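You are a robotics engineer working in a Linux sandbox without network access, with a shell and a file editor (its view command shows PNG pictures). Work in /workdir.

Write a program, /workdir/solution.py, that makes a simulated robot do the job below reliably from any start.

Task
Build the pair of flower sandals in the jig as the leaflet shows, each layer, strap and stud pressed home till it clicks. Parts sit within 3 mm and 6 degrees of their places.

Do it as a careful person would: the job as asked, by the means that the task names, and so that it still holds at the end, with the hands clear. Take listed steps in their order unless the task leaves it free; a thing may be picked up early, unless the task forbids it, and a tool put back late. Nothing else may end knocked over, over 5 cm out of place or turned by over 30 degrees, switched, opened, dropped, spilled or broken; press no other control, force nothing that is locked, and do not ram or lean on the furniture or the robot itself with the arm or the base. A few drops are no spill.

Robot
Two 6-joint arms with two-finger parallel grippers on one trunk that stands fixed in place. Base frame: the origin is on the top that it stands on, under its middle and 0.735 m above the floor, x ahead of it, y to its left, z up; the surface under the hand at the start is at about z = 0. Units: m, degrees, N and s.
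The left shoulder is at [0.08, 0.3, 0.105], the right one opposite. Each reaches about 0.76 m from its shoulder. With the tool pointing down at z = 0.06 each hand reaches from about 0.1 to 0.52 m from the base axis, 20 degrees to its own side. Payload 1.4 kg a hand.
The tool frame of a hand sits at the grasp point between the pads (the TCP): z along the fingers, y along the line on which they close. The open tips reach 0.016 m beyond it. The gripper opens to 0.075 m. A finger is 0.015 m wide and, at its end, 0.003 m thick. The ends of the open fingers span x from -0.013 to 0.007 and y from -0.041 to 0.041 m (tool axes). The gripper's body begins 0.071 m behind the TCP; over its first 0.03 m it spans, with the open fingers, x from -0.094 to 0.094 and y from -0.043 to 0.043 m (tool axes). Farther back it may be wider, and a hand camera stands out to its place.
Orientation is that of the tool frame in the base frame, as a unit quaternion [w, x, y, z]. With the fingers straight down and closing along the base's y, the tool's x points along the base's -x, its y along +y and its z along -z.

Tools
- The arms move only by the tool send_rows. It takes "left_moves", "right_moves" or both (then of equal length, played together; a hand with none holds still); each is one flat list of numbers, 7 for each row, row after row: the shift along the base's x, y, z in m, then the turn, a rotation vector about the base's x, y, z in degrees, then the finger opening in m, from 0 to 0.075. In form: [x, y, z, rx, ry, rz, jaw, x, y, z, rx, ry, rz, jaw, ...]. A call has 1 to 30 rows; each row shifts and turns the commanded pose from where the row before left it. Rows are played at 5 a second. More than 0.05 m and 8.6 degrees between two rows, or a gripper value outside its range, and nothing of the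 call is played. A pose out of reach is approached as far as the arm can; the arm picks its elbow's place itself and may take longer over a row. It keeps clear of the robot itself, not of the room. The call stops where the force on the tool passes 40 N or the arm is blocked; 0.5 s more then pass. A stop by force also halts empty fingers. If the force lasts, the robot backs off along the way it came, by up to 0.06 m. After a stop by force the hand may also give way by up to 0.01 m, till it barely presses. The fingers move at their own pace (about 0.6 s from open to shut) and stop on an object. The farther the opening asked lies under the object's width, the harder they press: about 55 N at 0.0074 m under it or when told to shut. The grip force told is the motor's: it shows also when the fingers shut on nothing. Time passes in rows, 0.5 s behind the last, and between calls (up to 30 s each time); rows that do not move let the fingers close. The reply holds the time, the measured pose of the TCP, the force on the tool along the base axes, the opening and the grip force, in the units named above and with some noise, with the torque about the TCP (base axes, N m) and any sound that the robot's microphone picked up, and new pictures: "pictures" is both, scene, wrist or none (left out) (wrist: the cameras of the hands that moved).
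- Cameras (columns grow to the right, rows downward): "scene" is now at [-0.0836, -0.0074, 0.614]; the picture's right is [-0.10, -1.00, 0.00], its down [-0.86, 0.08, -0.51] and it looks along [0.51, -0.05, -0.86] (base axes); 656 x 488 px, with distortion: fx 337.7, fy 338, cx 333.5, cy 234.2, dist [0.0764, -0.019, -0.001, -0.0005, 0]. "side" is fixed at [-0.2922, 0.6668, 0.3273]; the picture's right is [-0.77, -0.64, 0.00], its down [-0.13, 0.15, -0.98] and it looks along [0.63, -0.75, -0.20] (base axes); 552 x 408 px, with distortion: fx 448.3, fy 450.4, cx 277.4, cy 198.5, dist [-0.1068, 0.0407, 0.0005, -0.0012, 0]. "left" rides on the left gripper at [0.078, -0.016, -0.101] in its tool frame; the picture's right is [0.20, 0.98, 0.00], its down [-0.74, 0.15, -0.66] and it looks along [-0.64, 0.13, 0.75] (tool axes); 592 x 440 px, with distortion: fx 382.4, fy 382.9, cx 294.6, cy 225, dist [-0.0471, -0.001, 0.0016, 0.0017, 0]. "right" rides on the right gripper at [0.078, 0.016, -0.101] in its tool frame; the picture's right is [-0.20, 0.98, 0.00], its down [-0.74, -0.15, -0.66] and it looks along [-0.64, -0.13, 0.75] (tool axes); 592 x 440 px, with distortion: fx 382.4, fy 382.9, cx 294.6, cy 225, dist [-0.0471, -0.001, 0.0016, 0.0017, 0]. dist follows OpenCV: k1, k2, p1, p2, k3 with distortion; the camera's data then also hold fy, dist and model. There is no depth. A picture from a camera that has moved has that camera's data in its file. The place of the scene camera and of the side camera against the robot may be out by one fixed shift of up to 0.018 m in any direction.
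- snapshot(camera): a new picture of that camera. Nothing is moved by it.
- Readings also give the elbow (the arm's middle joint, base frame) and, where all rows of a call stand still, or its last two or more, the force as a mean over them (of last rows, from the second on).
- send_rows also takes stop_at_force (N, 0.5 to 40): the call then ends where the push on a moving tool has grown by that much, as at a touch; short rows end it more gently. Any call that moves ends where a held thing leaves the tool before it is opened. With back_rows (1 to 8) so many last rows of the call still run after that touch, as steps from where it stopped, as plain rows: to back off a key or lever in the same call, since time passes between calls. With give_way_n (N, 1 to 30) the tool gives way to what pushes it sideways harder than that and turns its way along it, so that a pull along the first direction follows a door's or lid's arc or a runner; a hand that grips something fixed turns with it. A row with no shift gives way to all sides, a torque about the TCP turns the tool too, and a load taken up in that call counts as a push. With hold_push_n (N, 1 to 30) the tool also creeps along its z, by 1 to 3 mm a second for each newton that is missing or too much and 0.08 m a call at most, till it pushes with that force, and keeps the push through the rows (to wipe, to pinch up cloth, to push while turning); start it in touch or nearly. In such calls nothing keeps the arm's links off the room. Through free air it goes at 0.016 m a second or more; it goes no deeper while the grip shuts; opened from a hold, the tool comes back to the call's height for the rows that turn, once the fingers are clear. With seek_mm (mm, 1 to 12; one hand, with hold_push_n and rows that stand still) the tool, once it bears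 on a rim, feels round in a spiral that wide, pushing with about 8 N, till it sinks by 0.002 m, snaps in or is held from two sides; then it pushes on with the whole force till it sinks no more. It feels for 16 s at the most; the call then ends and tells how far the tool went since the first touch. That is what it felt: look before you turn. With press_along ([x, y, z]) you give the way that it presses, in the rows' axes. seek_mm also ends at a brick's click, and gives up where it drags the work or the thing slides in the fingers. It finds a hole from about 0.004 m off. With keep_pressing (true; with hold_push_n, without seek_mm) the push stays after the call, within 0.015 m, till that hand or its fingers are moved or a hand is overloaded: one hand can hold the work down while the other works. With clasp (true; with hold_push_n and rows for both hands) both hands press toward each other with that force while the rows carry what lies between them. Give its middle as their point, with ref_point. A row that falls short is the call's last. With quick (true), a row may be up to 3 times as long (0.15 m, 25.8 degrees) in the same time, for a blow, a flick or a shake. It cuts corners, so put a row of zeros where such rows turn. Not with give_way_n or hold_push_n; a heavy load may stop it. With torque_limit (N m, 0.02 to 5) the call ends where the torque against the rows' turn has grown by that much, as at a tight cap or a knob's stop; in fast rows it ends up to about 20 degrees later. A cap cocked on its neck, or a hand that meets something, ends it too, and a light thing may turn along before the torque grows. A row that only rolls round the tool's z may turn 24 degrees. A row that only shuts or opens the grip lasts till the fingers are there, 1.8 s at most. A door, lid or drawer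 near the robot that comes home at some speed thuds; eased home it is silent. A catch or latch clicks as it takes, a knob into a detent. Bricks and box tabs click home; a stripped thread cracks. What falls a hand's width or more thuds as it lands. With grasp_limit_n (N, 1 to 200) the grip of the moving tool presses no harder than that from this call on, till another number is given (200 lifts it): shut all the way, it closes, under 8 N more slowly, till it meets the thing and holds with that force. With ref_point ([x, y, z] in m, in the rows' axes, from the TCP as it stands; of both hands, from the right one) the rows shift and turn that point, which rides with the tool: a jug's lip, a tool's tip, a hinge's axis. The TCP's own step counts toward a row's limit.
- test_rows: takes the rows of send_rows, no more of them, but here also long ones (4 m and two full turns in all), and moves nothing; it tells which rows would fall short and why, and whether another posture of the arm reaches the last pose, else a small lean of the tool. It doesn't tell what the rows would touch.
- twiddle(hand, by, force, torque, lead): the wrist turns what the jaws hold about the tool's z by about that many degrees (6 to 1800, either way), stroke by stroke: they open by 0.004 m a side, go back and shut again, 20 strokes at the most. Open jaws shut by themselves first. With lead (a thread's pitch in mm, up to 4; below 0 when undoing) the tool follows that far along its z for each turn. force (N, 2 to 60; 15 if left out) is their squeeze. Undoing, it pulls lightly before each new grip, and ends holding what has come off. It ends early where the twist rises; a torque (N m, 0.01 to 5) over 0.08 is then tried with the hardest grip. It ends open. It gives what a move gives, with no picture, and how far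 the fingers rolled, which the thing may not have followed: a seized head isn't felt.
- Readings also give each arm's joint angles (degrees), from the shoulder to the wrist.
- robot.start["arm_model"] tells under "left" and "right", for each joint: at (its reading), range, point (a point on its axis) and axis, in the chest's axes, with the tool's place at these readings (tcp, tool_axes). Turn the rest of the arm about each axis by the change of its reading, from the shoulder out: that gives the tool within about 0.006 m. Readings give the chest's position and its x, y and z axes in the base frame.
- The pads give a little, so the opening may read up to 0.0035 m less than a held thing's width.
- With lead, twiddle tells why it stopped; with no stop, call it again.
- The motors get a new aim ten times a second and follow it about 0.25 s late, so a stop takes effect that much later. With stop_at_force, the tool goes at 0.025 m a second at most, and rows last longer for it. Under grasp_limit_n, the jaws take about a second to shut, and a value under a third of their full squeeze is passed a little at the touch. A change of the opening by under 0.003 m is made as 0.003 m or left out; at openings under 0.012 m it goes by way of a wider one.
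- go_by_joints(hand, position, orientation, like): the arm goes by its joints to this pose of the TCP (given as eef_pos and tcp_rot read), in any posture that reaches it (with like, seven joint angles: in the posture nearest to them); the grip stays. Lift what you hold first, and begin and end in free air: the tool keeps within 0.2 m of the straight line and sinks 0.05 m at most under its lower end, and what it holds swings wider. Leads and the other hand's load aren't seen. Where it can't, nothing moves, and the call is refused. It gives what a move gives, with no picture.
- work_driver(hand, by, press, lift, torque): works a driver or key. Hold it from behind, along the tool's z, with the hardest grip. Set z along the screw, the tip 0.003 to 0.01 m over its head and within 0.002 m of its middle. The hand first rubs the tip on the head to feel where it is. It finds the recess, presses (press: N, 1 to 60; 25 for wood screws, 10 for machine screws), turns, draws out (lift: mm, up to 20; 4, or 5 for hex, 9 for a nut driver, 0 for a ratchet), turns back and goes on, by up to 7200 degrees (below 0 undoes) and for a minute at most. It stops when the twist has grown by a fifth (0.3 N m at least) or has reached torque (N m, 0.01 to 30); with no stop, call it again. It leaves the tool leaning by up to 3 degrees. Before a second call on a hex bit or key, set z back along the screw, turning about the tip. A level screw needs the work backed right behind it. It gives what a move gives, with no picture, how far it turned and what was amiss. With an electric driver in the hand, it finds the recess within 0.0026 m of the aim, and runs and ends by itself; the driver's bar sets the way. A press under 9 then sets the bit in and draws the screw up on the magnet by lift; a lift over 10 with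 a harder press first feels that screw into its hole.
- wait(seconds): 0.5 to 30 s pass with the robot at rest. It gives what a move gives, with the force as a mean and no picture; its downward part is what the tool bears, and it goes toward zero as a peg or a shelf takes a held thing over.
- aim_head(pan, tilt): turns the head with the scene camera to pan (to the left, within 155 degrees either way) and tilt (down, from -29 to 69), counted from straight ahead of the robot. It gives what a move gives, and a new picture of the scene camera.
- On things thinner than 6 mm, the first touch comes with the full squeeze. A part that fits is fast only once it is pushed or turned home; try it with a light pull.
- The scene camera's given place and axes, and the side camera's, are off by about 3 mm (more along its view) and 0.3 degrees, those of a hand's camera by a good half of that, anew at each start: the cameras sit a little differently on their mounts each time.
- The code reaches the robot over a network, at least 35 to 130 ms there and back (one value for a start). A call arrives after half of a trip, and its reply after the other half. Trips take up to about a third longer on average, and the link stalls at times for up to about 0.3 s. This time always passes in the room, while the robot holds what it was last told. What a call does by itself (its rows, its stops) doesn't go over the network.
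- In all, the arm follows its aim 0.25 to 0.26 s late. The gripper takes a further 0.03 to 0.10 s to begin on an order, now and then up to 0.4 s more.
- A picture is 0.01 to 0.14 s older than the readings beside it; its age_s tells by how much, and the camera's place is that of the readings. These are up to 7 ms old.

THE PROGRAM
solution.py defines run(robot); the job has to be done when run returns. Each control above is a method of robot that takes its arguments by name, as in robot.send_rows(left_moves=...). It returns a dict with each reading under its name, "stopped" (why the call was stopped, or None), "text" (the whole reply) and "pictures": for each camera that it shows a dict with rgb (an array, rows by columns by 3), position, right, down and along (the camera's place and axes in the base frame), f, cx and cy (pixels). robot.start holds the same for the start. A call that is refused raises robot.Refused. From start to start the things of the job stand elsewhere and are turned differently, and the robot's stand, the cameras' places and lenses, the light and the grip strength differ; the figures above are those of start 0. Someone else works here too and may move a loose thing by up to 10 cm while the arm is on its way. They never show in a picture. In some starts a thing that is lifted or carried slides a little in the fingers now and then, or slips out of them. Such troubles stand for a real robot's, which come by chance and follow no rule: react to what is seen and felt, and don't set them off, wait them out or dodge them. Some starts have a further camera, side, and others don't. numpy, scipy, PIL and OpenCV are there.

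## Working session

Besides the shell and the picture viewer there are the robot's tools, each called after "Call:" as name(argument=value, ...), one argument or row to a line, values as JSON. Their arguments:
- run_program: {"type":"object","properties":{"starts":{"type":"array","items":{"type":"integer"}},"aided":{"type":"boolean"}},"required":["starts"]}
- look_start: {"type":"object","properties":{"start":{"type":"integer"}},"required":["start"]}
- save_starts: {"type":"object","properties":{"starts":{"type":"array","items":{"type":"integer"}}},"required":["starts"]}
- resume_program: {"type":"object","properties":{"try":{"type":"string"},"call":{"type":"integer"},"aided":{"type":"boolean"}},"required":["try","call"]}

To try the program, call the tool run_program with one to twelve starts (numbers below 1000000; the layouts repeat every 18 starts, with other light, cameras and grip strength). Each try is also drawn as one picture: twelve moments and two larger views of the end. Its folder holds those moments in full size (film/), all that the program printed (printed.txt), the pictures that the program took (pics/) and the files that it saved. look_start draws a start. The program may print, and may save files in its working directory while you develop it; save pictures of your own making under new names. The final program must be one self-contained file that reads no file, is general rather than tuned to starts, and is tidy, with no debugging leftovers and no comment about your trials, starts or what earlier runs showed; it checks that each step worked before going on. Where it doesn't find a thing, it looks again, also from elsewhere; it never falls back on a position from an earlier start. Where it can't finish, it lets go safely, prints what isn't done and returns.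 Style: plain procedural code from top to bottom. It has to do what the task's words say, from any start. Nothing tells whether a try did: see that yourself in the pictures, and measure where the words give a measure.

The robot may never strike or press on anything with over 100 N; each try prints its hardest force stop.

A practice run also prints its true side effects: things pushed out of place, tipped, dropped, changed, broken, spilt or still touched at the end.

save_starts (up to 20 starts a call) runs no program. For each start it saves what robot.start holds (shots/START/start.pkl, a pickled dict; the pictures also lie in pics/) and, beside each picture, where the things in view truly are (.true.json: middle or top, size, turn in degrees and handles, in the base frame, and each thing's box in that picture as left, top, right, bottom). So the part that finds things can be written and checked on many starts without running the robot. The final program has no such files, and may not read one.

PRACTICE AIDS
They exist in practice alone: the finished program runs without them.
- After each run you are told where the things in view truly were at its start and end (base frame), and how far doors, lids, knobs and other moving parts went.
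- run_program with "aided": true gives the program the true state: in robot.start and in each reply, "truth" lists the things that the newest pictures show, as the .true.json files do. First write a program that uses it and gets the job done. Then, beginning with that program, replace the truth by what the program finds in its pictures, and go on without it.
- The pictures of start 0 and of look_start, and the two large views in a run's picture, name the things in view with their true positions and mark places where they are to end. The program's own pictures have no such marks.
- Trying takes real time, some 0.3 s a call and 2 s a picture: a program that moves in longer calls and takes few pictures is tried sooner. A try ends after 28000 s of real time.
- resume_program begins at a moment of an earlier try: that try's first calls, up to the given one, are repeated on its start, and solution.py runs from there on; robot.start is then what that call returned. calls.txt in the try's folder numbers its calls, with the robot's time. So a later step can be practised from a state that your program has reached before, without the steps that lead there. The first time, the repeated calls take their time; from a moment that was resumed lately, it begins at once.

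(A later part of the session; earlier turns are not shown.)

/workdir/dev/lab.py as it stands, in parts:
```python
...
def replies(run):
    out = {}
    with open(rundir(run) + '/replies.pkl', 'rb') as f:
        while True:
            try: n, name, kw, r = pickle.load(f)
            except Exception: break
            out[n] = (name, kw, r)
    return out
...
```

```bash
cd /workdir/dev; sed -n 325,376p src/a_base.py; cat tail.py build.sh ed.py lab.py; cat dryall.sh tr.sh
```

```text
def strap_shape(kind, side):
    """An arch over its two tabs, wound so that the inner tab is nearer to the toes."""
    outer, inner, width, half = STRAPS[kind]
    a = np.linspace(0, np.pi, 29)
    arc = np.c_[np.cos(a), np.sin(a)]
    arch = np.vstack([arc * outer, arc[::-1] * inner])
    lead, frame = STAGGER * side * (2 * np.r_[a, a[::-1]] / np.pi - 1), np.eye(4)[[2, 0, 1, 3]]
    edges = [prism(arch, lead - width / 2, lead + width / 2, upright=7, frame=frame)]
    for x, y in ((-STAGGER * side, half), (STAGGER * side, -half)):
        tab = prism(rectangle((y, -TAB / 2), 1.25, TAB / 2, [1, 2]), x - 7.1, x + 7.1, upright=5, frame=frame)
        edges.append(tab[tab[:, 0, 2] < -0.1])
    if kind == 'toe strap':
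        edges.append(lathe([(2.6, 31), (2.6, 40.4), (1.3, 41.6)], count=12, upright=4)[24:])
    frame[0, 0] = -0.87 * STAGGER / half * side
    return edges, solid([arch], 0.5 - width / 2, width / 2 - 0.5, frame)


def small_shape(kind):
    if kind == 'cushion':
        return [lathe([(12.3, 0), (12.3, 11.1), (10.4, 13)], count=40, upright=4)], solid([circle(12.3)], 0, 11.1)
    if kind == 'stud':
        dome = [(6.9 * np.cos(a), 6.5 + 5.7 * np.sin(a)) for a in np.linspace(0, 1.45, 7)]
        return [lathe([(6.9, 0)] + dome, count=32, upright=2)], solid([circle(6.9)], 0, 6.5)
    a = np.arange(60) * np.pi / 30
    b = (a + np.pi / 5) % (2 * np.pi / 5) - np.pi / 5
    radius = 9.36 * np.cos(b) + np.sqrt(6.5 ** 2 - (9.36 * np.sin(b)) ** 2)
    petals, hole, top = radius[:, None] * circle(1, count=60), circle(3.2, count=12), KINDS[kind]['top']
    return [prism(petals, 0, top), prism(hole, 0, top, hole=True)], solid([petals, hole], 0, top)


def finger_rings(side, opening, counts=(1, 1, 1, 1)):
    return [((polygon([(far, inside), (near, inside), (near, out_near), (far, out_far)], counts)
              + (0, opening / 2))[::side] * (1, side), z) for z, near, far, inside, out_near, out_far in FINGER]


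@lru_cache(None)
def shape(kind, side):
    """Edge samples (printed lines have no faces), what the thing hides, and points all over its skin."""
    if kind == 'finger':
        return dict(edges=loft(finger_rings(side, 75)[1:], upright=10)[4:], solid=None)
    edges, body = (jig_shape() if kind == 'jig' else sole_shape(kind, side) if kind in SOLES
                   else strap_shape(kind, side) if kind in STRAPS else small_shape(kind))
    edges = np.concatenate(edges)
    cells = np.argwhere(body['mask'][::12, ::12])[:, ::-1] * 3 + body['low'][:2]
    face = carry(body['frame'], np.c_[cells, np.full(len(cells), body['high'][2])])
    return dict(edges=edges, solid=body, face=face, skin=np.vstack([edges[:, 0], face]))


def skin(thing):
    return carry(thing['pose'], shape(thing['kind'], thing['side'])['skin'])




# ================= development only
import pickle, time, traceback, os
np.set_printoptions(precision=1, suppress=True, linewidth=220)
REC = dict(n=0, depth=0, snaps=0, on=True, trace=None, replies=None, states=None, t0=time.time())
OPT = dict()
#OPTS


def note(*words):
    line = f"{REC['n']:4d} {S['now']['clock'] if 'now' in S else 0:6.1f} " + '  ' * REC['depth'] + ' '.join(str(w) for w in words)
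    if REC['trace']:
        REC['trace'].write(line + '\n'); REC['trace'].flush()
    else:
        print(line)


class Spy:
    def __init__(self, robot):
        self.r, self.start, self.Refused = robot, robot.start, robot.Refused

    def __getattr__(self, name):
        def call(**kw):
            reply = getattr(self.r, name)(**kw)
            REC['n'] += 1
            if REC['replies']:
                slim = dict(reply, pictures={c: {k: v for k, v in p.items() if k != 'rgb'} for c, p in reply.get('pictures', {}).items()})
                pickle.dump((REC['n'], name, kw, slim), REC['replies']); REC['replies'].flush()
            if reply.get('stopped') or reply.get('heard') or 'out of reach' in reply['text']:
                note('!!', reply.get('stopped'), reply.get('heard'), 'OOR' * ('out of reach' in reply['text']))
            return reply
        return call


def brief(x):
    if isinstance(x, dict):
        if 'name' in x: return x['name']
        if 'quality' in x: return f"q={x['quality']:.2f} n={x['seen']} {x['twist']}"
        if 'grip' in x: return f"{x['part']['name']} {x['hand']} grip {untwist(x['grip'] @ DOWN)} seating {x['seating']}"
        if 'rgb' in x: return 'view'
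        return 'dict'
    if isinstance(x, np.ndarray):
        return str(untwist(x)) if x.shape == (4, 4) else str(x) if x.size <= 6 else f'array{x.shape}'
    if isinstance(x, (list, tuple)): return f'[{len(x)}]'
    if isinstance(x, float): return f'{x:.2f}'
    return getattr(x, '__name__', str(x))


def snapshot(name, args):
    if REC['states']:
        state = {k: v for k, v in S.items() if k not in ('robot', 'bench', 'blank')}
        state['now'] = {k: v for k, v in S['now'].items() if k != 'pictures'}
        REC['index'].append((REC['n'], name, REC['states'].tell()))
        pickle.dump((state, args), REC['states']); REC['states'].flush()
        pickle.dump(REC['index'], open('index.pkl', 'wb'))


def traced(name, enter, keep, after=None):
    inner = globals()[name]

    def outer(*args, **kw):
        if keep: snapshot(name, args)
        if enter: note(name, *[brief(a) for a in args])
        REC['depth'] += enter
        t = time.process_time()
        try:
            result = inner(*args, **kw)
        except Trouble as trouble:
            REC['depth'] -= enter
            if not hasattr(trouble, 'told'): note('TROUBLE', name, trouble)
            trouble.told = 1
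            raise
        REC['depth'] -= enter
        t = time.process_time() - t
        if after: after(result, args, t)
        return result
    outer.__name__ = name
    globals()[name] = outer


def truth_of(part):
    at = (inv(S['base']) @ part['pose'])[:3, 3] if part['pose'] is not None else np.zeros(3)
    word = {'tread': 'tread', 'midsole': 'midsole', 'flower': 'strap flower'}.get(part['kind'], part['kind'])
    near = [t for t in S['now'].get('truth') or [] if word in t['name']]
    if near:
        t = min(near, key=lambda t: norm(np.array(t['centre'][:2]) * 1000 - at[:2]))
        return f"truth {np.array(t['centre']) * 1000} yaw {t['yaw']} tilt {t['tilt']} z {t['foot_top_z']} | mine {at}"
    return ''


def after_fit(result, args, t):
    if REC.get('fits', True): note('fit', args[1][0]['kind'], len(args[1]), brief(result))


def hush(name):
    inner = globals()[name]

    def outer(*args, **kw):
        before, REC['fits'] = REC.get('fits', True), False
        try: return inner(*args, **kw)
        finally: REC['fits'] = before
    globals()[name] = outer


def after_go(result, args, t):
    note('go', offset(tool(args[0]), args[1]), 'z', round(args[1][2, 3], 1), 'F', np.array(S['now'][args[0] + '_ft_force']))


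def after_push(result, args, t):
    note('push', args[1], tool(args[0])[:3, 3], 'F', np.array(S['now'][args[0] + '_ft_force']), 'w', round(gape(args[0]), 1))


def after_identify(result, args, t):
    note(f'identify {t:.1f}s')
    for part in S['parts']:
        if not part['home']: note('  ', part['name'], 'LOST' if part['lost'] else untwist(part['pose']))


hush('identify'); hush('learn_from_soles')
traced('fit', 0, 0, after_fit)
traced('go', 0, 0, after_go)
traced('push', 0, 0, after_push)
traced('identify', 0, 0, after_identify)
traced('set_fingers', 0, 0, lambda r, a, t: a[1] == 75 or note('fingers', a[1], '->', round(gape(a[0]), 1), S['now'][a[0] + '_finger_force']))
traced('travel', 0, 0, lambda r, a, t: note('travel', a[0], a[1], f'{t:.1f}s'))
traced('find_jig', 1, 1, lambda r, a, t: note('base', S['base'][:3, 3]))
traced('calibrate', 1, 1, lambda r, a, t: note('errors', S['errors'][a[0]]))
traced('learn_from_soles', 0, 0, lambda r, a, t: [note('errors', S['errors'][h], f'{t:.1f}s') for h in SIDES])
traced('plan', 0, 1, lambda r, a, t: note('plan', brief(r), f'{t:.1f}s'))
traced('locate', 0, 1, lambda r, a, t: note('located', brief(r), truth_of(a[1])))
traced('aim_at_seat', 0, 1, lambda r, a, t: note('aim', offset(tool(S['held']['hand']), r), 'slip', untwist(S['held']['grip'] @ S['held']['pose'])))
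traced('inspect', 0, 1, lambda r, a, t: note('inspect', r, 'clicked', S['clicked'], truth_of(a[1])))
for _name in ('take_stock', 'survey', 'search', 'fit_part', 'pick', 'put_down', 'seat', 'insert', 'deliver', 'press_with_fingertips', 'back_off', 'stand_down'):
    traced(_name, 1, 1)
_run = run
_fit_part = fit_part


def fit_part(part):
    if [p is part for p in S['parts']].index(True) < OPT.get('parts', 99): _fit_part(part)


def run(robot):
    REC.update(trace=open('trace.txt', 'w'), replies=open('replies.pkl', 'wb'), states=open('states.pkl', 'wb'), index=[], t0=time.time())
    pickle.dump(robot.start, open('start.pkl', 'wb'))
    try:
        if OPT.get('resume'):
            resume(Spy(robot))
        else:
            _run(Spy(robot))
    except Exception:
        note(traceback.format_exc()); print(traceback.format_exc()[-1500:])
    note('cpu', time.process_time(), 'wall', time.time() - REC['t0'])
#!/bin/bash
cd /workdir/dev; cat src/[a-f]_*.py > sol.py
if [ "$1" = final ]; then cp sol.py ../solution.py; else (cat sol.py; sed "s/^#OPTS/OPT.update($1)/" tail.py) > ../solution.py; fi
def sub(f,a,b):
    import glob
    f=glob.glob('/workdir/dev/src/'+f+'*')[0] if len(f)==1 else '/workdir/dev/'+f
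    s=open(f).read(); assert s.count(a)==1,(f,s.count(a),a); open(f,'w').write(s.replace(a,b))
"""Offline tools: import the dev build, restore states, replay calls, draw overlays."""
import sys, pickle, glob, json, importlib.util, cv2, numpy as np
src = open('/workdir/dev/sol.py').read() + open('/workdir/dev/tail.py').read()
open('/tmp/soldev.py', 'w').write(src)
exec(compile(src, '/tmp/soldev.py', 'exec'), globals())
from util import montage, load

def rundir(run): return sorted(glob.glob(f'/workdir/runs/{int(run):03d}_*'))[0]
def replies(run):
    out = {}
    with open(rundir(run) + '/replies.pkl', 'rb') as f:
        while True:
            try: n, name, kw, r = pickle.load(f)
            except Exception: break
            out[n] = (name, kw, r)
    return out
def picture(run, n, cam, meta):
    return dict(meta, rgb=cv2.imread(picture_files(run)[n, cam])[:, :, ::-1].copy())
@lru_cache(None)
def picture_files(run):
    out, R = {}, replies(run)
    for cam in ('left', 'right', 'scene', 'side'):
        files = sorted(glob.glob(rundir(run) + f'/pics/*_{cam}.png'), key=lambda f: int(os.path.basename(f).split('_')[0]))
        files = [f for f in files if not os.path.basename(f).startswith('000')]
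        out.update({(n, cam): f for n, f in zip([n for n in R if cam in R[n][2]['pictures']], files)})
    return out
class Replay:
    class Refused(Exception): pass
    def __init__(self, run, n=0):
        self.run, self.R = run, replies(run); REC['n'] = n
        self.start = pickle.load(open(rundir(run) + '/start.pkl', 'rb'))
    def reply(self, n):
        r = self.R[n][2]
        return dict(r, pictures={c: picture(self.run, n, c, p) for c, p in r['pictures'].items()})
    def __getattr__(self, name):
        def call(**kw):
            REC['n'] += 1
            if self.R[REC['n']][0] != name or kw.get('pictures') != self.R[REC['n']][1].get('pictures'): raise EOFError(f"replay diverges at {REC['n']}")
            return self.reply(REC['n'])
        return call
def index(run): return pickle.load(open(rundir(run) + '/index.pkl', 'rb'))
def restore(run, n, name=None):
    """State at the last entry of the named function at or before call n."""
    k = [e for e in index(run) if e[0] <= n and name in (None, e[1])][-1]
    with open(rundir(run) + '/states.pkl', 'rb') as f:
        f.seek(k[2]); state, args = pickle.load(f)
    robot = Replay(run, k[0])
    S.clear(); S.update(state, robot=robot)
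    now = S['now']; S['now'] = dict(robot.start)
    S['blank'] = {h: hand_view(h, robot.start['pictures'][h]) for h in SIDES} if all(h in robot.start['pictures'] for h in SIDES) else None
    S['now'] = now; S['bench'] = bench_heights()
    return args
def view_at(run, n):
    r = S['robot'].reply(n); S['now'].update(r); (h, p), = r['pictures'].items()
    return hand_view(h, p)
def overlay(view, things, others=(), scale=2, box=None, colour=(0, 255, 0), im=None):
    if im is None: im = cv2.resize(view['rgb'].clip(0, 255).astype(np.uint8), None, fx=scale, fy=scale, interpolation=cv2.INTER_CUBIC)
    pts = visible_edges(view, things, others, 2)[0]
    for u, v in (pixels(view, pts) + 0.5) * scale - 0.5: cv2.circle(im, (int(round(u)), int(round(v))), 1, colour, -1) if scale > 2 else im.__setitem__((int(round(min(v, im.shape[0]-1))), int(round(min(u, im.shape[1]-1)))), colour)
    if box: im = im[box[1] * scale:box[3] * scale, box[0] * scale:box[2] * scale]
    return im
class Still:
    class Refused(Exception): pass
    def __init__(self, start): self.start = start
    def snapshot(self, camera): return dict(self.start)
    def aim_head(self, **kw): raise EOFError
def shot(n): return pickle.load(open(f'/workdir/shots/{n}/start.pkl', 'rb'))
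def rundir(run):
    if isinstance(run,str) and '_' in run: return '/workdir/runs/'+run.replace('_','_start').zfill(9+len(run.split('_')[1]))
    return sorted(glob.glob(f'/workdir/runs/{int(run):03d}_*'))[0]
def all_truth(run):
    T={}
    for t in pickle.load(open(rundir(run)+'/start.pkl','rb')).get('truth',[]): T[t['name'],tuple(t['centre'])]=t
    for n,(name,kw,r) in replies(run).items():
        for t in r.get('truth') or []: T[t['name'],tuple(t['centre'])]=t
    return list(T.values())
def survey_views(run):
    restore(run,10**6,'survey'); S['hands']=[h for h in SIDES if S['lessons'][h]]
    R=S['robot'].R; views=[view_at(run,n) for n in R if R[n][1].get('pictures')=='wrist']
    return [v for v in views if v['hand'] in S['hands']]
def crop(v,things,s=4,w=60,h=50,others=()):
    u=pixels(v,skin(things[0])).mean(0).astype(int); x0,y0=int(np.clip(u[0]-w,0,592-2*w)),int(np.clip(u[1]-h,0,440-2*h))
    return overlay(v,things,others,scale=s,box=(x0,y0,x0+2*w,y0+2*h))
def truths(run,n,word):
    return [(np.round(np.array(t['centre'])*1000).astype(int).tolist(),t['yaw'],t['tilt']) for t in Replay(run).R[n][2].get('truth') or [] if word in t['name']]
def show(run,n,s=4,w=60,h=50):
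    """Overlay of what the function that took picture n made of it."""
    names=[e for e in index(run) if e[0]==n-1 and e[1] in('locate','inspect','aim_at_seat')]
    if not names:
        restore(run,n,'deliver'); v=view_at(run,n); sense_grip(v); return crop(v,[held_thing(v,S['held']['pose'])],s,w,h)
    name=names[-1][1]; a=restore(run,n-1,name); v=view_at(run,n)
    if name=='aim_at_seat':
        sense_grip(v); th=held_thing(v,S['held']['pose']); im=crop(v,[th],s,w,h); return im
    part=a[1]
    if name=='locate': f=sighting(v,part,5)
    else:
        anchor(v,[part],False); f=fit([v],[part],origin(part['pose']),spread((1.5,1.5,1.5,1.5,1.5,3)),landmarks())
    return crop(v,[dict(part,pose=f['motion']@part['pose'])],s,w,h,[t for t in known() if t is not part])
cd /workdir/dev; (OMP_NUM_THREADS=1 timeout 570 python dry.py 0 1 2 3 4 5 6 7 8 > /tmp/a.txt 2>&1 &  OMP_NUM_THREADS=1 timeout 570 python dry.py 9 10 11 12 13 14 15 16 17 > /tmp/b.txt 2>&1; wait); cat /tmp/a.txt /tmp/b.txt | grep -v "^giving\|^Both\|^Not done" | uniq -c | cut -c5-130
#!/bin/bash
# tr.sh run_start from to [grep -v pattern]
d=/workdir/runs/$(printf %03d ${1%_*})_start${1#*_}
awk -v a=$2 -v b=$3 '$1>=a && $1<=b' $d/trace.txt | grep -v "${4:-XXX}" | sed -E 's/^ *([0-9]+) +[0-9.]+ +/\1 /; s/ +/ /g; s/\[ /[/g; s/ \]/]/g; s/-0\.([] ])/0\1/g; s/\.([] ])/\1/g' | cut -c1-150
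```

```bash
cd /workdir/dev; cat dry.py q7.py q12.py; nproc; ls /workdir /workdir/runs 2>/dev/null | head -60
```

```text
"""Kinematic dry run with perfect stubbed vision."""
from lab import *
import lab, time, sys
G=vars(lab)
J=pickle.load(open('jigs2.pkl','rb'))
def truth_things(n):
    seen={}
    for f in glob.glob(f'/workdir/shots/{n}/pics/*.true.json'):
        d=json.load(open(f)); d=d.get('things',d) if isinstance(d,dict) else d
        for t in d: seen[(t['name'],tuple(t['centre']))]=t
    return list(seen.values())
def truth_pose(t,kind,side):
    c=np.array(t['centre'])*1000
    if kind in STRAPS:
        arch=t['yaw']-side*(81 if kind=='toe strap' else 85.6)
        return shift(c[0],c[1],0)@turn('z',arch+180)@shift(17.5)@resting(kind,side)[0]
    return shift(c[0],c[1],12 if kind=='footbed' else 0)@turn('z',t['yaw'])
class Fake:
    class Refused(Exception): pass
    def __init__(self,n):
        self.start=shot(n); self.now=dict(self.start); self.rows=0; self.calls=0; self.pics=0; self.worst=(0,0)
    def pose(self,h):
        w,x,y,z=self.now[h+'_tcp_rot']; P=shift(*np.multiply(self.now[h+'_eef_pos'],1000)); P[:3,:3]=Rotation.from_quat([x,y,z,w]).as_matrix(); return P
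    def send_rows(self,pictures=None,hold_push_n=None,**kw):
        self.calls+=1; heard=None
        for h in SIDES:
            if h+'_moves' in kw:
                P=self.pose(h); rows=np.reshape(kw[h+'_moves'],(-1,7)); assert len(rows)<=30
                for r in rows:
                    assert norm(r[:3])<=.05 and norm(r[3:6])<=8.6,r
                    P[:3,3]+=r[:3]*1000; P[:3,:3]=Rotation.from_rotvec(np.radians(r[3:6])).as_matrix()@P[:3,:3]
                if hold_push_n: P[2,3]-=(KINDS[S['held']['part']['kind']]['entry']-2.5)*(hold_push_n==5); heard='snap' if hold_push_n>=10 else None
                x,y,z,w=Rotation.from_matrix(P[:3,:3]).as_quat(); self.now[h+'_tcp_rot']=[w,x,y,z]; self.now[h+'_eef_pos']=P[:3,3]/1000
                self.now[h+'_grip_width']=rows[-1,6] or self.width/1000
                self.now['clock']+=.2*len(rows)+.6
                if pictures: self.pics+=1
                return dict(self.now,stopped=None,text='',heard=heard,pictures={h:self.start['pictures'][h]} if pictures else {})
def main(n,quiet=True):
    robot=Fake(n); REC['fits']=False; REC['n']=0; REC['trace']=open(f'/tmp/dry{n}.txt','w')
    def find_jig(): S['base']=shift(-J[n][2]*1000,-J[n][3]*1000)
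    def identify(views,kinds):
        T=truth_things(n)
        for part in S['parts']:
            if part['lost']:
                word={'tread':'tread','flower':'strap flower','stud':'stud'}.get(part['kind'],part['kind'])
                c=[t for t in T if word in t['name']]
                c=[t for t in c if t['name'].startswith(part['name'].split()[0])] or sorted([t for t in c if not t['name'].startswith(('left','right'))],key=lambda t:-t['centre'][1]*part['side'])
                if not c or (len(c)==1 and part['side']<0 and not c[0]['name'].startswith('right')): part['home']=True; part['lost']=False; part['pose']=seat_pose(part); print('  unseen',part['name']); continue
                part.update(pose=S['base']@truth_pose(c[0],part['kind'],part['side']),lost=False)
                if part['kind']=='footbed': S['stands'].append(carry(part['pose'], np.mgrid[-54:55:3, -21:22:3, 0:1].reshape(3, -1).T))
    def fit(*a,**k): return dict(twist=np.zeros(6),motion=np.eye(4),told=np.eye(6)*20,quality=.9,seen=200)
    def look(hand): robot.pics+=1; return dict(S['blank'][hand],pose=tool(hand)@S['mount'][hand],q=joints(hand))
    realfit=G['fit']; realpart=G['fit_part']
    def fit_part(part):
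        if not part['home']: realpart(part)
    realpick=G['pick']
    def pick(way): robot.width=way['width']; realpick(way)
    old={k:G[k] for k in ('find_jig','identify','look','colour_share','find_mount','fit_part','fit','learn_from_soles','pick')}
    G.update(pick=pick,find_jig=find_jig,identify=identify,look=look,colour_share=lambda *a:1,find_mount=lambda h,p:nominal_mount(h),fit_part=fit_part,fit=fit,learn_from_soles=lambda v:0)
    t=time.time()
    try: G['_run'](Spy(robot))
    finally: G.update(old)
    picks=sum(' pick ' in l for l in open(f'/tmp/dry{n}.txt'))
    print(n,'calls',robot.calls,'pics',robot.pics,'clock',round(robot.now['clock']),'picks',picks,'cpu',round(time.time()-t),flush=True)
if __name__=='__main__':
    for n in map(int,sys.argv[1:]): main(n)
from lab import *
ims=[]
for a in sys.argv[4:]:
    run,n=a.split(':'); ims.append(show(run,int(n),int(sys.argv[1]),int(sys.argv[2]),int(int(sys.argv[2])*0.8)))
montage(ims,int(sys.argv[3]),'a',1)
import re,sys,glob
# push heights relative to the aimed goal, per kind
for run in sys.argv[2:]:
    r,s=run.split('_'); cur=None
    for l in open(f'/workdir/runs/{int(r):03d}_start{s}/trace.txt'):
        w=l.replace('[',' ').replace(']',' ').split()
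        if len(w)<3: continue
        if w[2]=='fit_part': cur=' '.join(w[3:])
        if not cur or sys.argv[1] not in cur: continue
        if w[2]=='insert': print('\n',run,w[0],cur[:1],end=': ')
        if w[2]=='aim': slip=w[10:13]; first=True
        if w[2]=='go': gz=float(w[10])
        if w[2]=='push':
            if first: ent={'stud':5.5,'flower':12,'cushion':6,'strap':6,'midsole':6,'footbed':7,'tread':8}[cur.split()[-1]]; goal=gz-ent+2.5; first=False; print(f'| s({",".join(slip)})',end=' ')
            print(f'{w[3]}N:{float(w[6])-goal:.1f}',end=' ')
        if 'snap' in l: print('*',end='')
        if w[2]=='inspect': print(w[3][0],end=' ')
2
/workdir:
dev
pics
runs
shots
solution.py
start0
view

/workdir/runs:
002_start0
003_start0
004_start0
005_start0
006_start0
007_start0
008_start0
009_start0
010_start0
011_start0
012_start0
013_start0
014_start0
014_start11
015_start0
015_start2
016_start1
016_start11
016_start2
016_start3
016_start4
016_start8
```

```bash
cd /workdir/dev; cat util.py; ./tr.sh 16_3 700 800 "fit \| go " | head -120
```

```text
import pickle, cv2, numpy as np, glob
def load(run, name='log.pkl'):
    d=glob.glob(f'/workdir/runs/{run}_*')[0] if not run.startswith('/') else run
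    L=pickle.load(open(d+'/'+name,'rb'))
    for t,r in L:
        for k,v in r.get('pictures',{}).items():
            if v['rgb'].ndim<3: v['rgb']=cv2.imdecode(v['rgb'],1)
    return L
def montage(ims,cols,name,scale=1):
    ims=[cv2.resize(i,None,fx=scale,fy=scale,interpolation=cv2.INTER_CUBIC if scale>1 else cv2.INTER_AREA) for i in ims]
    h=max(i.shape[0] for i in ims); w=max(i.shape[1] for i in ims)
    rows=(len(ims)+cols-1)//cols
    M=np.zeros((rows*h,cols*w,3),np.uint8)
    for k,i in enumerate(ims):
        if i.ndim==2: i=np.dstack([i]*3)
        M[k//cols*h:k//cols*h+i.shape[0],k%cols*w:k%cols*w+i.shape[1]]=i
    cv2.imwrite('/workdir/view/'+name+'.png',M[:,:,::-1])
def shots(L,tag):
    return [(r,c,p) for t,r in L if t==tag for c,p in r['pictures'].items()]
701 fingers 0 -> 28.9 36.8
703 deliver
703 seat [0 0 0 0 0 144]
703 insert [0 0 0 0 0 144]
704 travel right [18.5 0.5 104.4 74.4 -0.1 -4.8] 0.0s
706 aim [1.2 0.6 -26 0.6 -1.3 1.1] slip [0.2 0.1 1 0.3 -0.3 -0.6]
709 aim [-0.3 -0.7 -14.2 0.7 -0.5 -0.1] slip [0 0 0.4 1 -0.3 -0.7]
714 push 5 [27.2 -42.1 89.9] F [-0.5 -0.2 0.5] w 28.9
715 fingers 44 -> 43.9 0.1
717 inspect True clicked False truth [281 -232 75] yaw 147.0 tilt 0 z [0.072, 0.078] | mine [293.5 -242.1 71.7]
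717 fit_part left stud
717 plan left stud right grip [1.5 0 17.5 0 0 0] seating True 0.6s
717 pick left stud right grip [1.5 0 17.5 0 0 0] seating True
718 fingers 28 -> 26.9 0.0
719 travel right [41.8 24.3 91 62.7 -0.6 38.4] 0.0s
721 located [48.1 137.9 0 0 0 1.7] truth [303 -52 6] yaw -110.0 tilt 0 z [0.0, 0.013] | mine [315.6 -62.1 0]
723 located [47.4 138.7 0 0 0 1.7] truth [303 -52 6] yaw -110.0 tilt 0 z [0.0, 0.013] | mine [314.9 -61.3 0]
726 fingers 0 -> 12.2 38.7
728 deliver
728 seat [0 0 0 0 0 -60]
728 insert [0 0 0 0 0 -60]
729 travel right [26.7 -1.4 105.8 73.7 -0.4 83] 0.0s
731 aim [0.5 2.2 -20.8 -0.2 -0.4 0] slip [0.9 -0.1 0.4 0 0 0]
735 aim [-1 1.5 -7.1 -0.7 -0.4 0.4] slip [1.6 -0.2 -1.4 0.1 1.2 0]
737 aim [-0.1 0.2 -8 -0.2 -0.3 -0.2] slip [1.8 -0.3 -1.6 0.1 1.1 0]
742 push 5 [28 48.9 100] F [1.2 0.2 9] w 12.2
745 aim [-0.7 -0.9 -9.7 0 0.6 0.1] slip [1.7 -0.3 -1.4 0.1 1 0]
749 aim [-0.3 0 -8 0 -0.4 -0.5] slip [1.7 -0.2 -1.4 0.1 1.4 0]
754 push 5 [27.6 48.3 99.8] F [1.8 0.5 9.3] w 12.2
755 push 8 [28.3 46.9 99.5] F [1.4 1.1 10.2] w 12.2
756 push 10 [28.2 47.1 99.4] F [0.3 -0.4 10.5] w 12.2
757 push 16 [27.9 47.4 98.1] F [-0.6 -0.8 16.2] w 12.2
758 push 22 [26.6 48.7 92.7] F [0.7 -0.9 19.8] w 12.2
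759 aim [1.6 -2.1 1.6 -4 -1 0.4] slip [1.9 -0.6 0.2 -0.1 1.7 0]
760 fingers 28 -> 28.2 0.0
763 inspect False clicked False truth [251 -80 7] yaw -169.0 tilt 103 z [-0.004, 0.018] | mine [296.8 -156 79.5]
763 TROUBLE seat the left stud does not sit right
763 back_off
764 fingers 43 -> 43.5 0.0
765 fit_part left stud
765 plan left stud right grip [1.5 0 17.5 0 0 0] seating True 0.5s
765 pick left stud right grip [1.5 0 17.5 0 0 0] seating True
766 fingers 28 -> 29.2 0.1
767 travel right [25.8 -1.3 104.1 75.3 -0.7 82.1] 0.0s
769 TROUBLE locate the left stud is not where it was
769 back_off
770 fingers 43 -> 43.5 0.1
770 fit_part left stud
770 search left stud
770 survey array(32, 3)
772 travel right [83.7 -36.2 132.2 77.4 37.8 -57.7] 0.1s
774 identify 0.0s
774 left stud LOST
774 right stud [121.5 -85.5 0 0 0 -0.2]
774 survey array(189, 3)
775 travel right [32.4 -6.8 105.7 76.9 5.4 -78.2] 0.0s
777 travel right [7.5 -19.4 118.3 75.8 -16.9 22.6] 0.0s
779 travel right [48.5 -8.2 101.6 67.2 -6.7 46] 0.0s
781 travel right [0 -25 62 70 0 0] 0.0s
782 travel left [-39.7 36.6 61.6 77.3 45.9 -67.7] 0.1s
784 identify 0.1s
784 left stud [-2.3 111.3 0 0 0 0]
784 right stud [121.5 -85.5 0 0 0 -0.2]
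784 plan left stud right grip [0 1.5 17.5 0 0 90] seating True 0.6s
784 pick left stud right grip [0 1.5 17.5 0 0 90] seating True
785 fingers 28 -> 27.9 0.0
786 travel left [0 -25 62 70 0 0] 0.0s
787 travel right [55.4 13.6 105.3 59.1 -0.6 -37.5] 0.1s
789 located [-3.8 113.5 0 0 0 -2.1] truth [251 -80 7] yaw -169.0 tilt 103 z [-0.004, 0.018] | mine [263.7 -86.5 0]
791 located [-4.2 113.3 -0.1 0 0 -2] truth [251 -80 7] yaw -169.0 tilt 103 z [-0.004, 0.018] | mine [263.3 -86.7 0]
794 fingers 0 -> 12.9 34.6
796 deliver
796 seat [0 0 0 0 0 -150]
796 insert [0 0 0 0 0 -150]
797 travel right [26.6 -1.2 105.5 73.8 -0.4 82.9] 0.0s
799 aim [-0.1 0 -20.4 0 -0.5 0.4] slip [0.5 -0.2 0 -0.2 0 0]
```

View /workdir/start0/pics/000_scene.png

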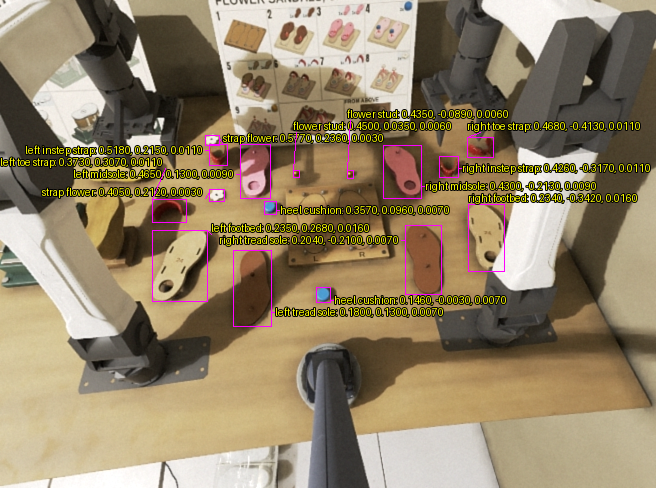

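```bash
cd /workdir/dev; python q7.py 4 60 3 16_3:728 16_3:731 16_3:735 16_3:737 16_3:789 16_3:791; cat q9.py
```

```text
 728 1203.3 fit stud 1 q=1.00 n=15 [-0.8 -0.1 -0.7 -0.   0.  -0. ]
 730 1208.5 fit stud 1 q=0.87 n=15 [-0.9 -0.1 -0.4 -0.   0.  -0. ]
 734 1212.5 fit stud 1 q=0.73 n=15 [-0.9 -0.   0.1  0.   0.2 -0. ]
 734 1212.5 fit stud 1 q=0.87 n=15 [-1.7 -0.2  1.4 -0.1  1.2  0. ]
 736 1214.6 fit stud 1 q=0.87 n=15 [-0.1 -0.   0.3 -0.  -0.   0. ]
 788 1317.3 fit stud 1 q=0.68 n=44 [-1.5  2.1 -0.   0.  -0.  -2.1]
 790 1319.3 fit stud 1 q=0.54 n=39 [-0.3 -0.4 -0.  -0.  -0.  -0.5]
from lab import *
W={'tread':'tread','flower':'strap flower'}
for run in sys.argv[1:]:
    R=replies(run); idx=index(run); last=None; out=[]
    off=None
    with open(rundir(run)+'/states.pkl','rb') as f:
      for n,name,pos in idx:
        if name not in('aim_at_seat','deliver'): continue
        f.seek(pos); st,_=pickle.load(f); S.clear(); S.update(st); h=S['held']
        m=n+(name!='deliver')
        if not h or not R[m][1].get('pictures'): continue
        S['now'].update(R[m][2]); T=tool(h['hand']); part=h['part']
        mine=(T@inv(h['grip']))
        c=[t for t in R[m][2].get('truth') or [] if W.get(part['kind'],part['kind']) in t['name']]
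        if not c: continue
        t=min(c,key=lambda t:norm(carry(S['base'],np.array([t['centre']])*1000)[0]-mine[:3,3]))
        p=carry(S['base'],np.array([t['centre']])*1000)[0]
        key=(part['name'],h['gripped'])
        if key!=last: out.append([key,[]]); last=key
        out[-1][1].append((m,p,T,t['tilt'],t['yaw'],mine))
    cal=[e[1]-e[5][:3,3] for k,E in out for e in E if 'cushion' in k[0] or 'flower' in k[0]]
    off=np.median(cal,0)*(1,1,0)
    for k,E in out:
        rel=np.array([carry(inv(e[5]),(e[1]-off)[None])[0] for e in E]); tilt=np.array([e[3] for e in E])
        big=np.abs(rel-rel[0]).max()>2.7
        if 'stud' in k[0] or big: print(run,k[0],' '.join(f"{e[0]}:{np.round(r).astype(int)}t{e[3]}".replace('  ',' ').replace('[ ','[') for e,r in list(zip(E,rel))[:6]))
```

View /workdir/view/a.png

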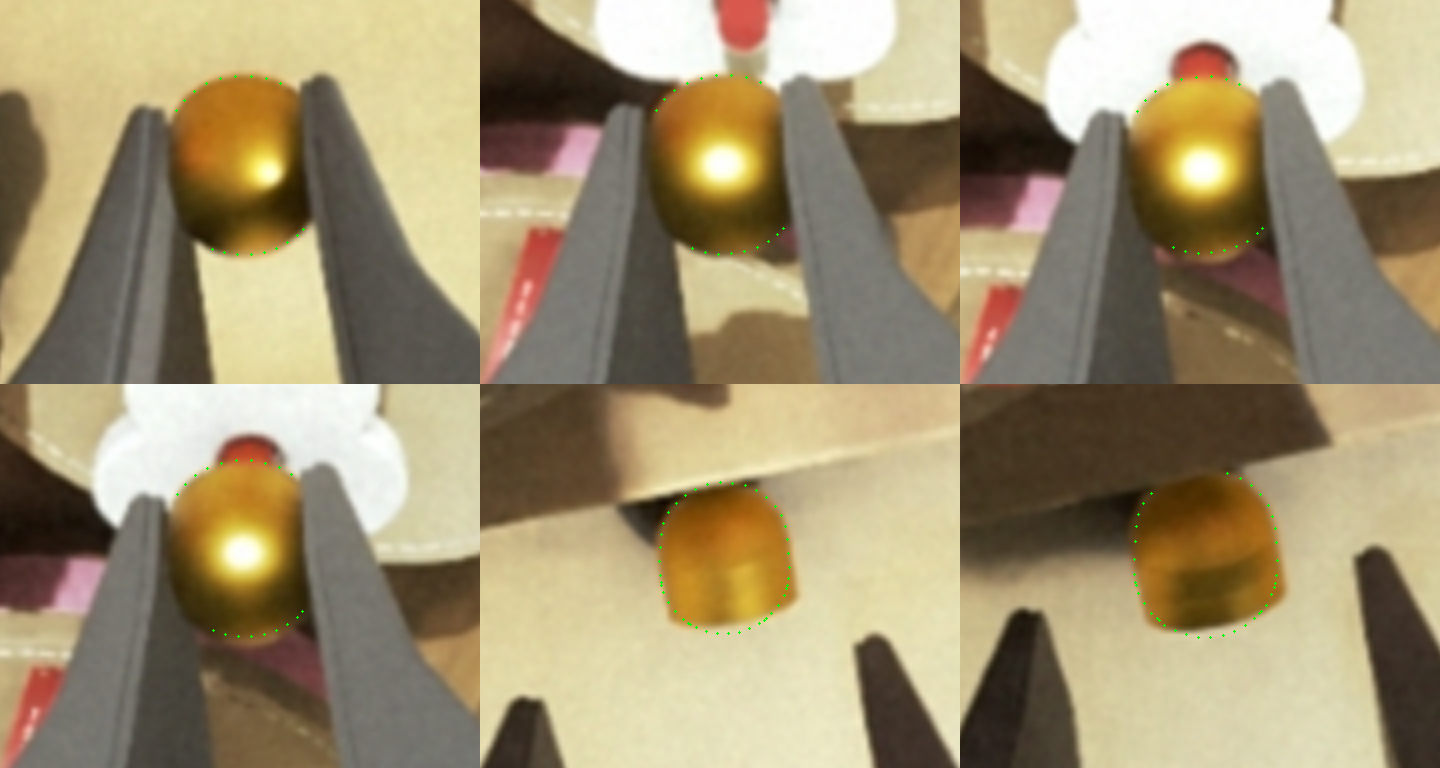

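```bash
cd /workdir/dev; python q12.py stud 15_0 15_2 16_1 16_2 16_3 16_4 16_8 16_11; echo; grep -h "push 8" ../runs/016*/trace.txt | wc -l; python - <<'E'
from lab import *
for run in ('16_2','16_3','16_1','16_4','16_8'):
    for n,(name,kw,r) in replies(run).items():
        if 'seek_mm' in kw:
            t=r['text']; i=t.find('eek'); 
            print(run,n,[l[:260] for l in t.split('\n') if not l.startswith(('left_','right_','chest','head','clock'))][:2])
E
```

```text
 15_0 879 l: | s(-0.8,-1.6,-0.4) 5N:-2.1 10N:-2.9 *16N:-5.0 T 
 15_0 909 r: | s(-0.1,0.7,-2.6) 5N:-3.6 10N:-4.4 *16N:-6.0 T 
 16_1 742 l: | s(-0.2,-0.,0.3) 5N:-0.9 10N:-1.5 *16N:-3.6 T 
 16_1 770 r: | s(-1.1,0.,-0.4) 5N:0.3 10N:-0.5 *16N:-1.9 T 
 16_2 829 l: | s(1.1,-0.,-4.5) 5N:1.2 10N:0.6 16N:-1.5 22N:-6.8 F 
 16_2 861 l: | s(-0.5,0.9,0.6) 5N:-0.5 10N:-2.0 16N:-3.2 22N:-4.2 T | s(-0.5,1.3,1.2) 5N:2.5 12N:1.8 *18N:0.0 
 16_2 899 r: | s(1.8,0.5,-2.6) 5N:-2.0 *10N:-3.7 T 
 16_3 728 l: | s(1.8,-0.3,-1.6) 5N:2.7 | s(1.7,-0.2,-1.4) 5N:2.6 8N:2.3 10N:2.2 16N:0.9 22N:-4.5 F 
 16_3 796 l: | s(1.,0.5,-1.8) 5N:3.2 | s(0.9,0.7,-2.7) 5N:2.2 10N:1.8 16N:-0.9 22N:-5.4 T | s(0.8,1.3,-2.6) 5N:-4.4 12N:-5.1 18N:-5.5 24N:-8.0 29N:-10.4 
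 16_3 871 l: | s(0.1,2.,-2.5) 5N:-0.9 10N:-3.9 16N:-4.3 22N:-5.2 F 
 16_3 920 l: | s(0.1,8.8,-6.5) 5N:-4.6 10N:-5.1 16N:-5.8 22N:-7.1 T | s(0.7,8.8,-6.3) 5N:-5.3 12N:-5.7 18N:-6.4 24N:-9.5 29N:-11.7 
 16_3 981 l: | s(0.,0.7,0.6) 5N:0.4 10N:0.3 *16N:-1.3 T 
 16_3 1011 r: | s(-0.2,0.1,0.2) 5N:0.7 10N:0.3 *16N:-1.1 T 
 16_4 675 l: | s(0.1,-0.1,0.5) 5N:0.8 10N:-0.3 16N:-1.1 *22N:-3.8 T 
 16_4 706 r: | s(0.3,-0.,0.3) 5N:1.0 10N:0.5 *16N:-1.0 T 
 16_8 659 l: | s(-0.,1.,-0.7) 5N:-0.6 10N:-1.8 *16N:-3.5 T 
 16_8 707 r: | s(-1.6,1.2,-3.4) 5N:-2.4 10N:-3.2 *16N:-4.8 T 
4
16_2 221 ["right joints allow a turn about the tool's z of: [140.0, -110.0]", 'the right tool went since the first touch: [0.0003, 0.0002, -0.0038]']
16_3 196 ["right joints allow a turn about the tool's z of: [110.0, -140.0]", 'the right tool went since the first touch: [-0.0004, -0.0005, -0.0021]']
16_3 755 ["right joints allow a turn about the tool's z of: [30.0, -210.0]", 'the right tool went since the first touch: [0.0003, -0.0004, 0.0]']
16_1 295 ["left joints allow a turn about the tool's z of: [60.0, -180.0]", 'the left tool went since the first touch: [0.0006, -0.0017, -0.0041]']
```

```bash
cd /workdir/dev; grep -n "TROUBLE" ../runs/01[56]*/trace.txt | sed 's/..\/runs\///; s/trace.txt:[0-9]*://; s/  */ /g' | cut -c1-130 | grep -v "start11.*stud\|start3.*stud"; for r in $(grep -l "slipped" ../runs/01[56]*/trace.txt); do echo $r; grep -B7 -A1 "slipped" $r | grep -v "fit " | sed 's/  */ /g' | cut -c1-170; done
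```

```text
015_start0/ 384 695.1 TROUBLE travel the left arm did not get there: stopped in row 7 (left hand): the held thing left the tool; t
015_start0/ 385 696.3 TROUBLE travel the left footbed slipped out of the fingers
015_start0/ 515 896.0 TROUBLE seat the left toe strap does not sit right
015_start0/ 623 1065.7 TROUBLE locate the right toe strap is not where it was
015_start0/ 864 1422.3 TROUBLE pick the left stud needs another grasp
015_start2/ 88 216.0 TROUBLE pick the fingers missed the left tread
015_start2/ 99 228.2 TROUBLE pick the fingers missed the left tread
015_start2/ 111 241.4 TROUBLE pick the fingers missed the left tread
015_start2/ 122 253.6 TROUBLE pick the fingers missed the left tread
015_start2/ 133 265.9 TROUBLE pick the fingers missed the left tread
015_start2/ 145 279.4 TROUBLE pick the fingers missed the left tread
015_start2/ 156 291.5 TROUBLE pick the fingers missed the left tread
015_start2/ 167 303.8 TROUBLE pick the fingers missed the left tread
016_start1/ 57 144.5 TROUBLE travel the right arm has no free way
016_start1/ 173 350.8 TROUBLE locate the right midsole is not where it was
016_start1/ 570 916.6 TROUBLE aim_at_seat the jig cannot be made out
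016_start11/ 426 690.6 TROUBLE locate the right toe strap is not where it was
016_start11/ 583 921.7 TROUBLE go the right arm did not get there: stopped in row 4 (right hand): the arm was blocked; the command
016_start11/ 588 928.9 TROUBLE travel the right arm did not get there: out of reach
016_start2/ 127 268.6 TROUBLE locate the right tread is not where it was
016_start2/ 459 731.3 TROUBLE locate the right toe strap is not where it was
016_start2/ 555 867.7 TROUBLE go the left instep strap slipped out of the fingers
016_start2/ 848 1317.2 TROUBLE seat the left stud does not sit right
016_start3/ 114 263.8 TROUBLE locate the right tread is not where it was
016_start3/ 658 1099.6 TROUBLE locate the left flower is not where it was
016_start8/ 88 238.9 TROUBLE locate the left tread is not where it was
016_start8/ 351 629.2 TROUBLE travel the right footbed slipped out of the fingers
../runs/015_start0/trace.txt
 384 693.1 !! stopped in row 7 (left hand): the held thing left the tool; the commanded pose is now the measured one None 
 384 695.1 TROUBLE travel the left arm did not get there: stopped in row 7 (left hand): the held thing left the tool; the commanded pose is now the measured one
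 384 695.1 back_off
 384 695.1 fit_part left footbed
 384 695.1 deliver
 384 695.1 seat [0. 0. 0. 0. 0. 0.]
 384 695.1 insert [0. 0. 0. 0. 0. 0.]
 385 696.3 TROUBLE travel the left footbed slipped out of the fingers
 385 696.3 back_off
../runs/016_start2/trace.txt
 550 861.8 go [ 0.3 0.9 -2.5 -0.2 0.2 -0.1] z 37.0 F [-0.4 0. 1.2]
 551 862.5 located [171.7 23.4 10.4 -38.6 -87.2 -53.1] truth [ 467. -302. 11.] yaw -152.0 tilt 91 z [-0.007, 0.028] | mine [ 476.7 -309.1 10.8]
 552 863.6 go [ 0.1 -0.6 0.7 0.1 0.1 -0.2] z 27.0 F [-0.4 1. 1. ]
 553 864.6 go [ 0.2 0.4 -0.4 0.2 0.1 -0.1] z 24.3 F [-0.6 0.4 1.6]
 554 866.3 fingers 0 -> 37.7 38.4
 555 866.3 !! stopped in row 4 (right hand): the held thing left the tool; the commanded pose is now the measured one None 
 555 867.7 TROUBLE go the left instep strap slipped out of the fingers
 555 867.7 back_off
../runs/016_start8/trace.txt
 347 621.8 go [ 0.2 -0.2 0. 0.1 0.1 -0.2] z 30.1 F [ 1.5 0.3 -0.4]
 348 624.0 fingers 0 -> 49.5 32.6
 349 625.4 go [-3.8 -0.4 4.3 -0.2 0.8 0.1] z 62.1 F [-0.1 0.1 -0.5]
 350 626.2 deliver
 350 626.2 put_down [ -88.7 -186.9 0.8 0. 0. 128.4] [ -88.7 -186.9 0. 0. 0. 128.4]
 351 626.2 !! stopped in row 9 (right hand): the held thing left the tool; the commanded pose is now the measured one None 
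 351 629.2 TROUBLE travel the right footbed slipped out of the fingers
 351 629.2 back_off
```

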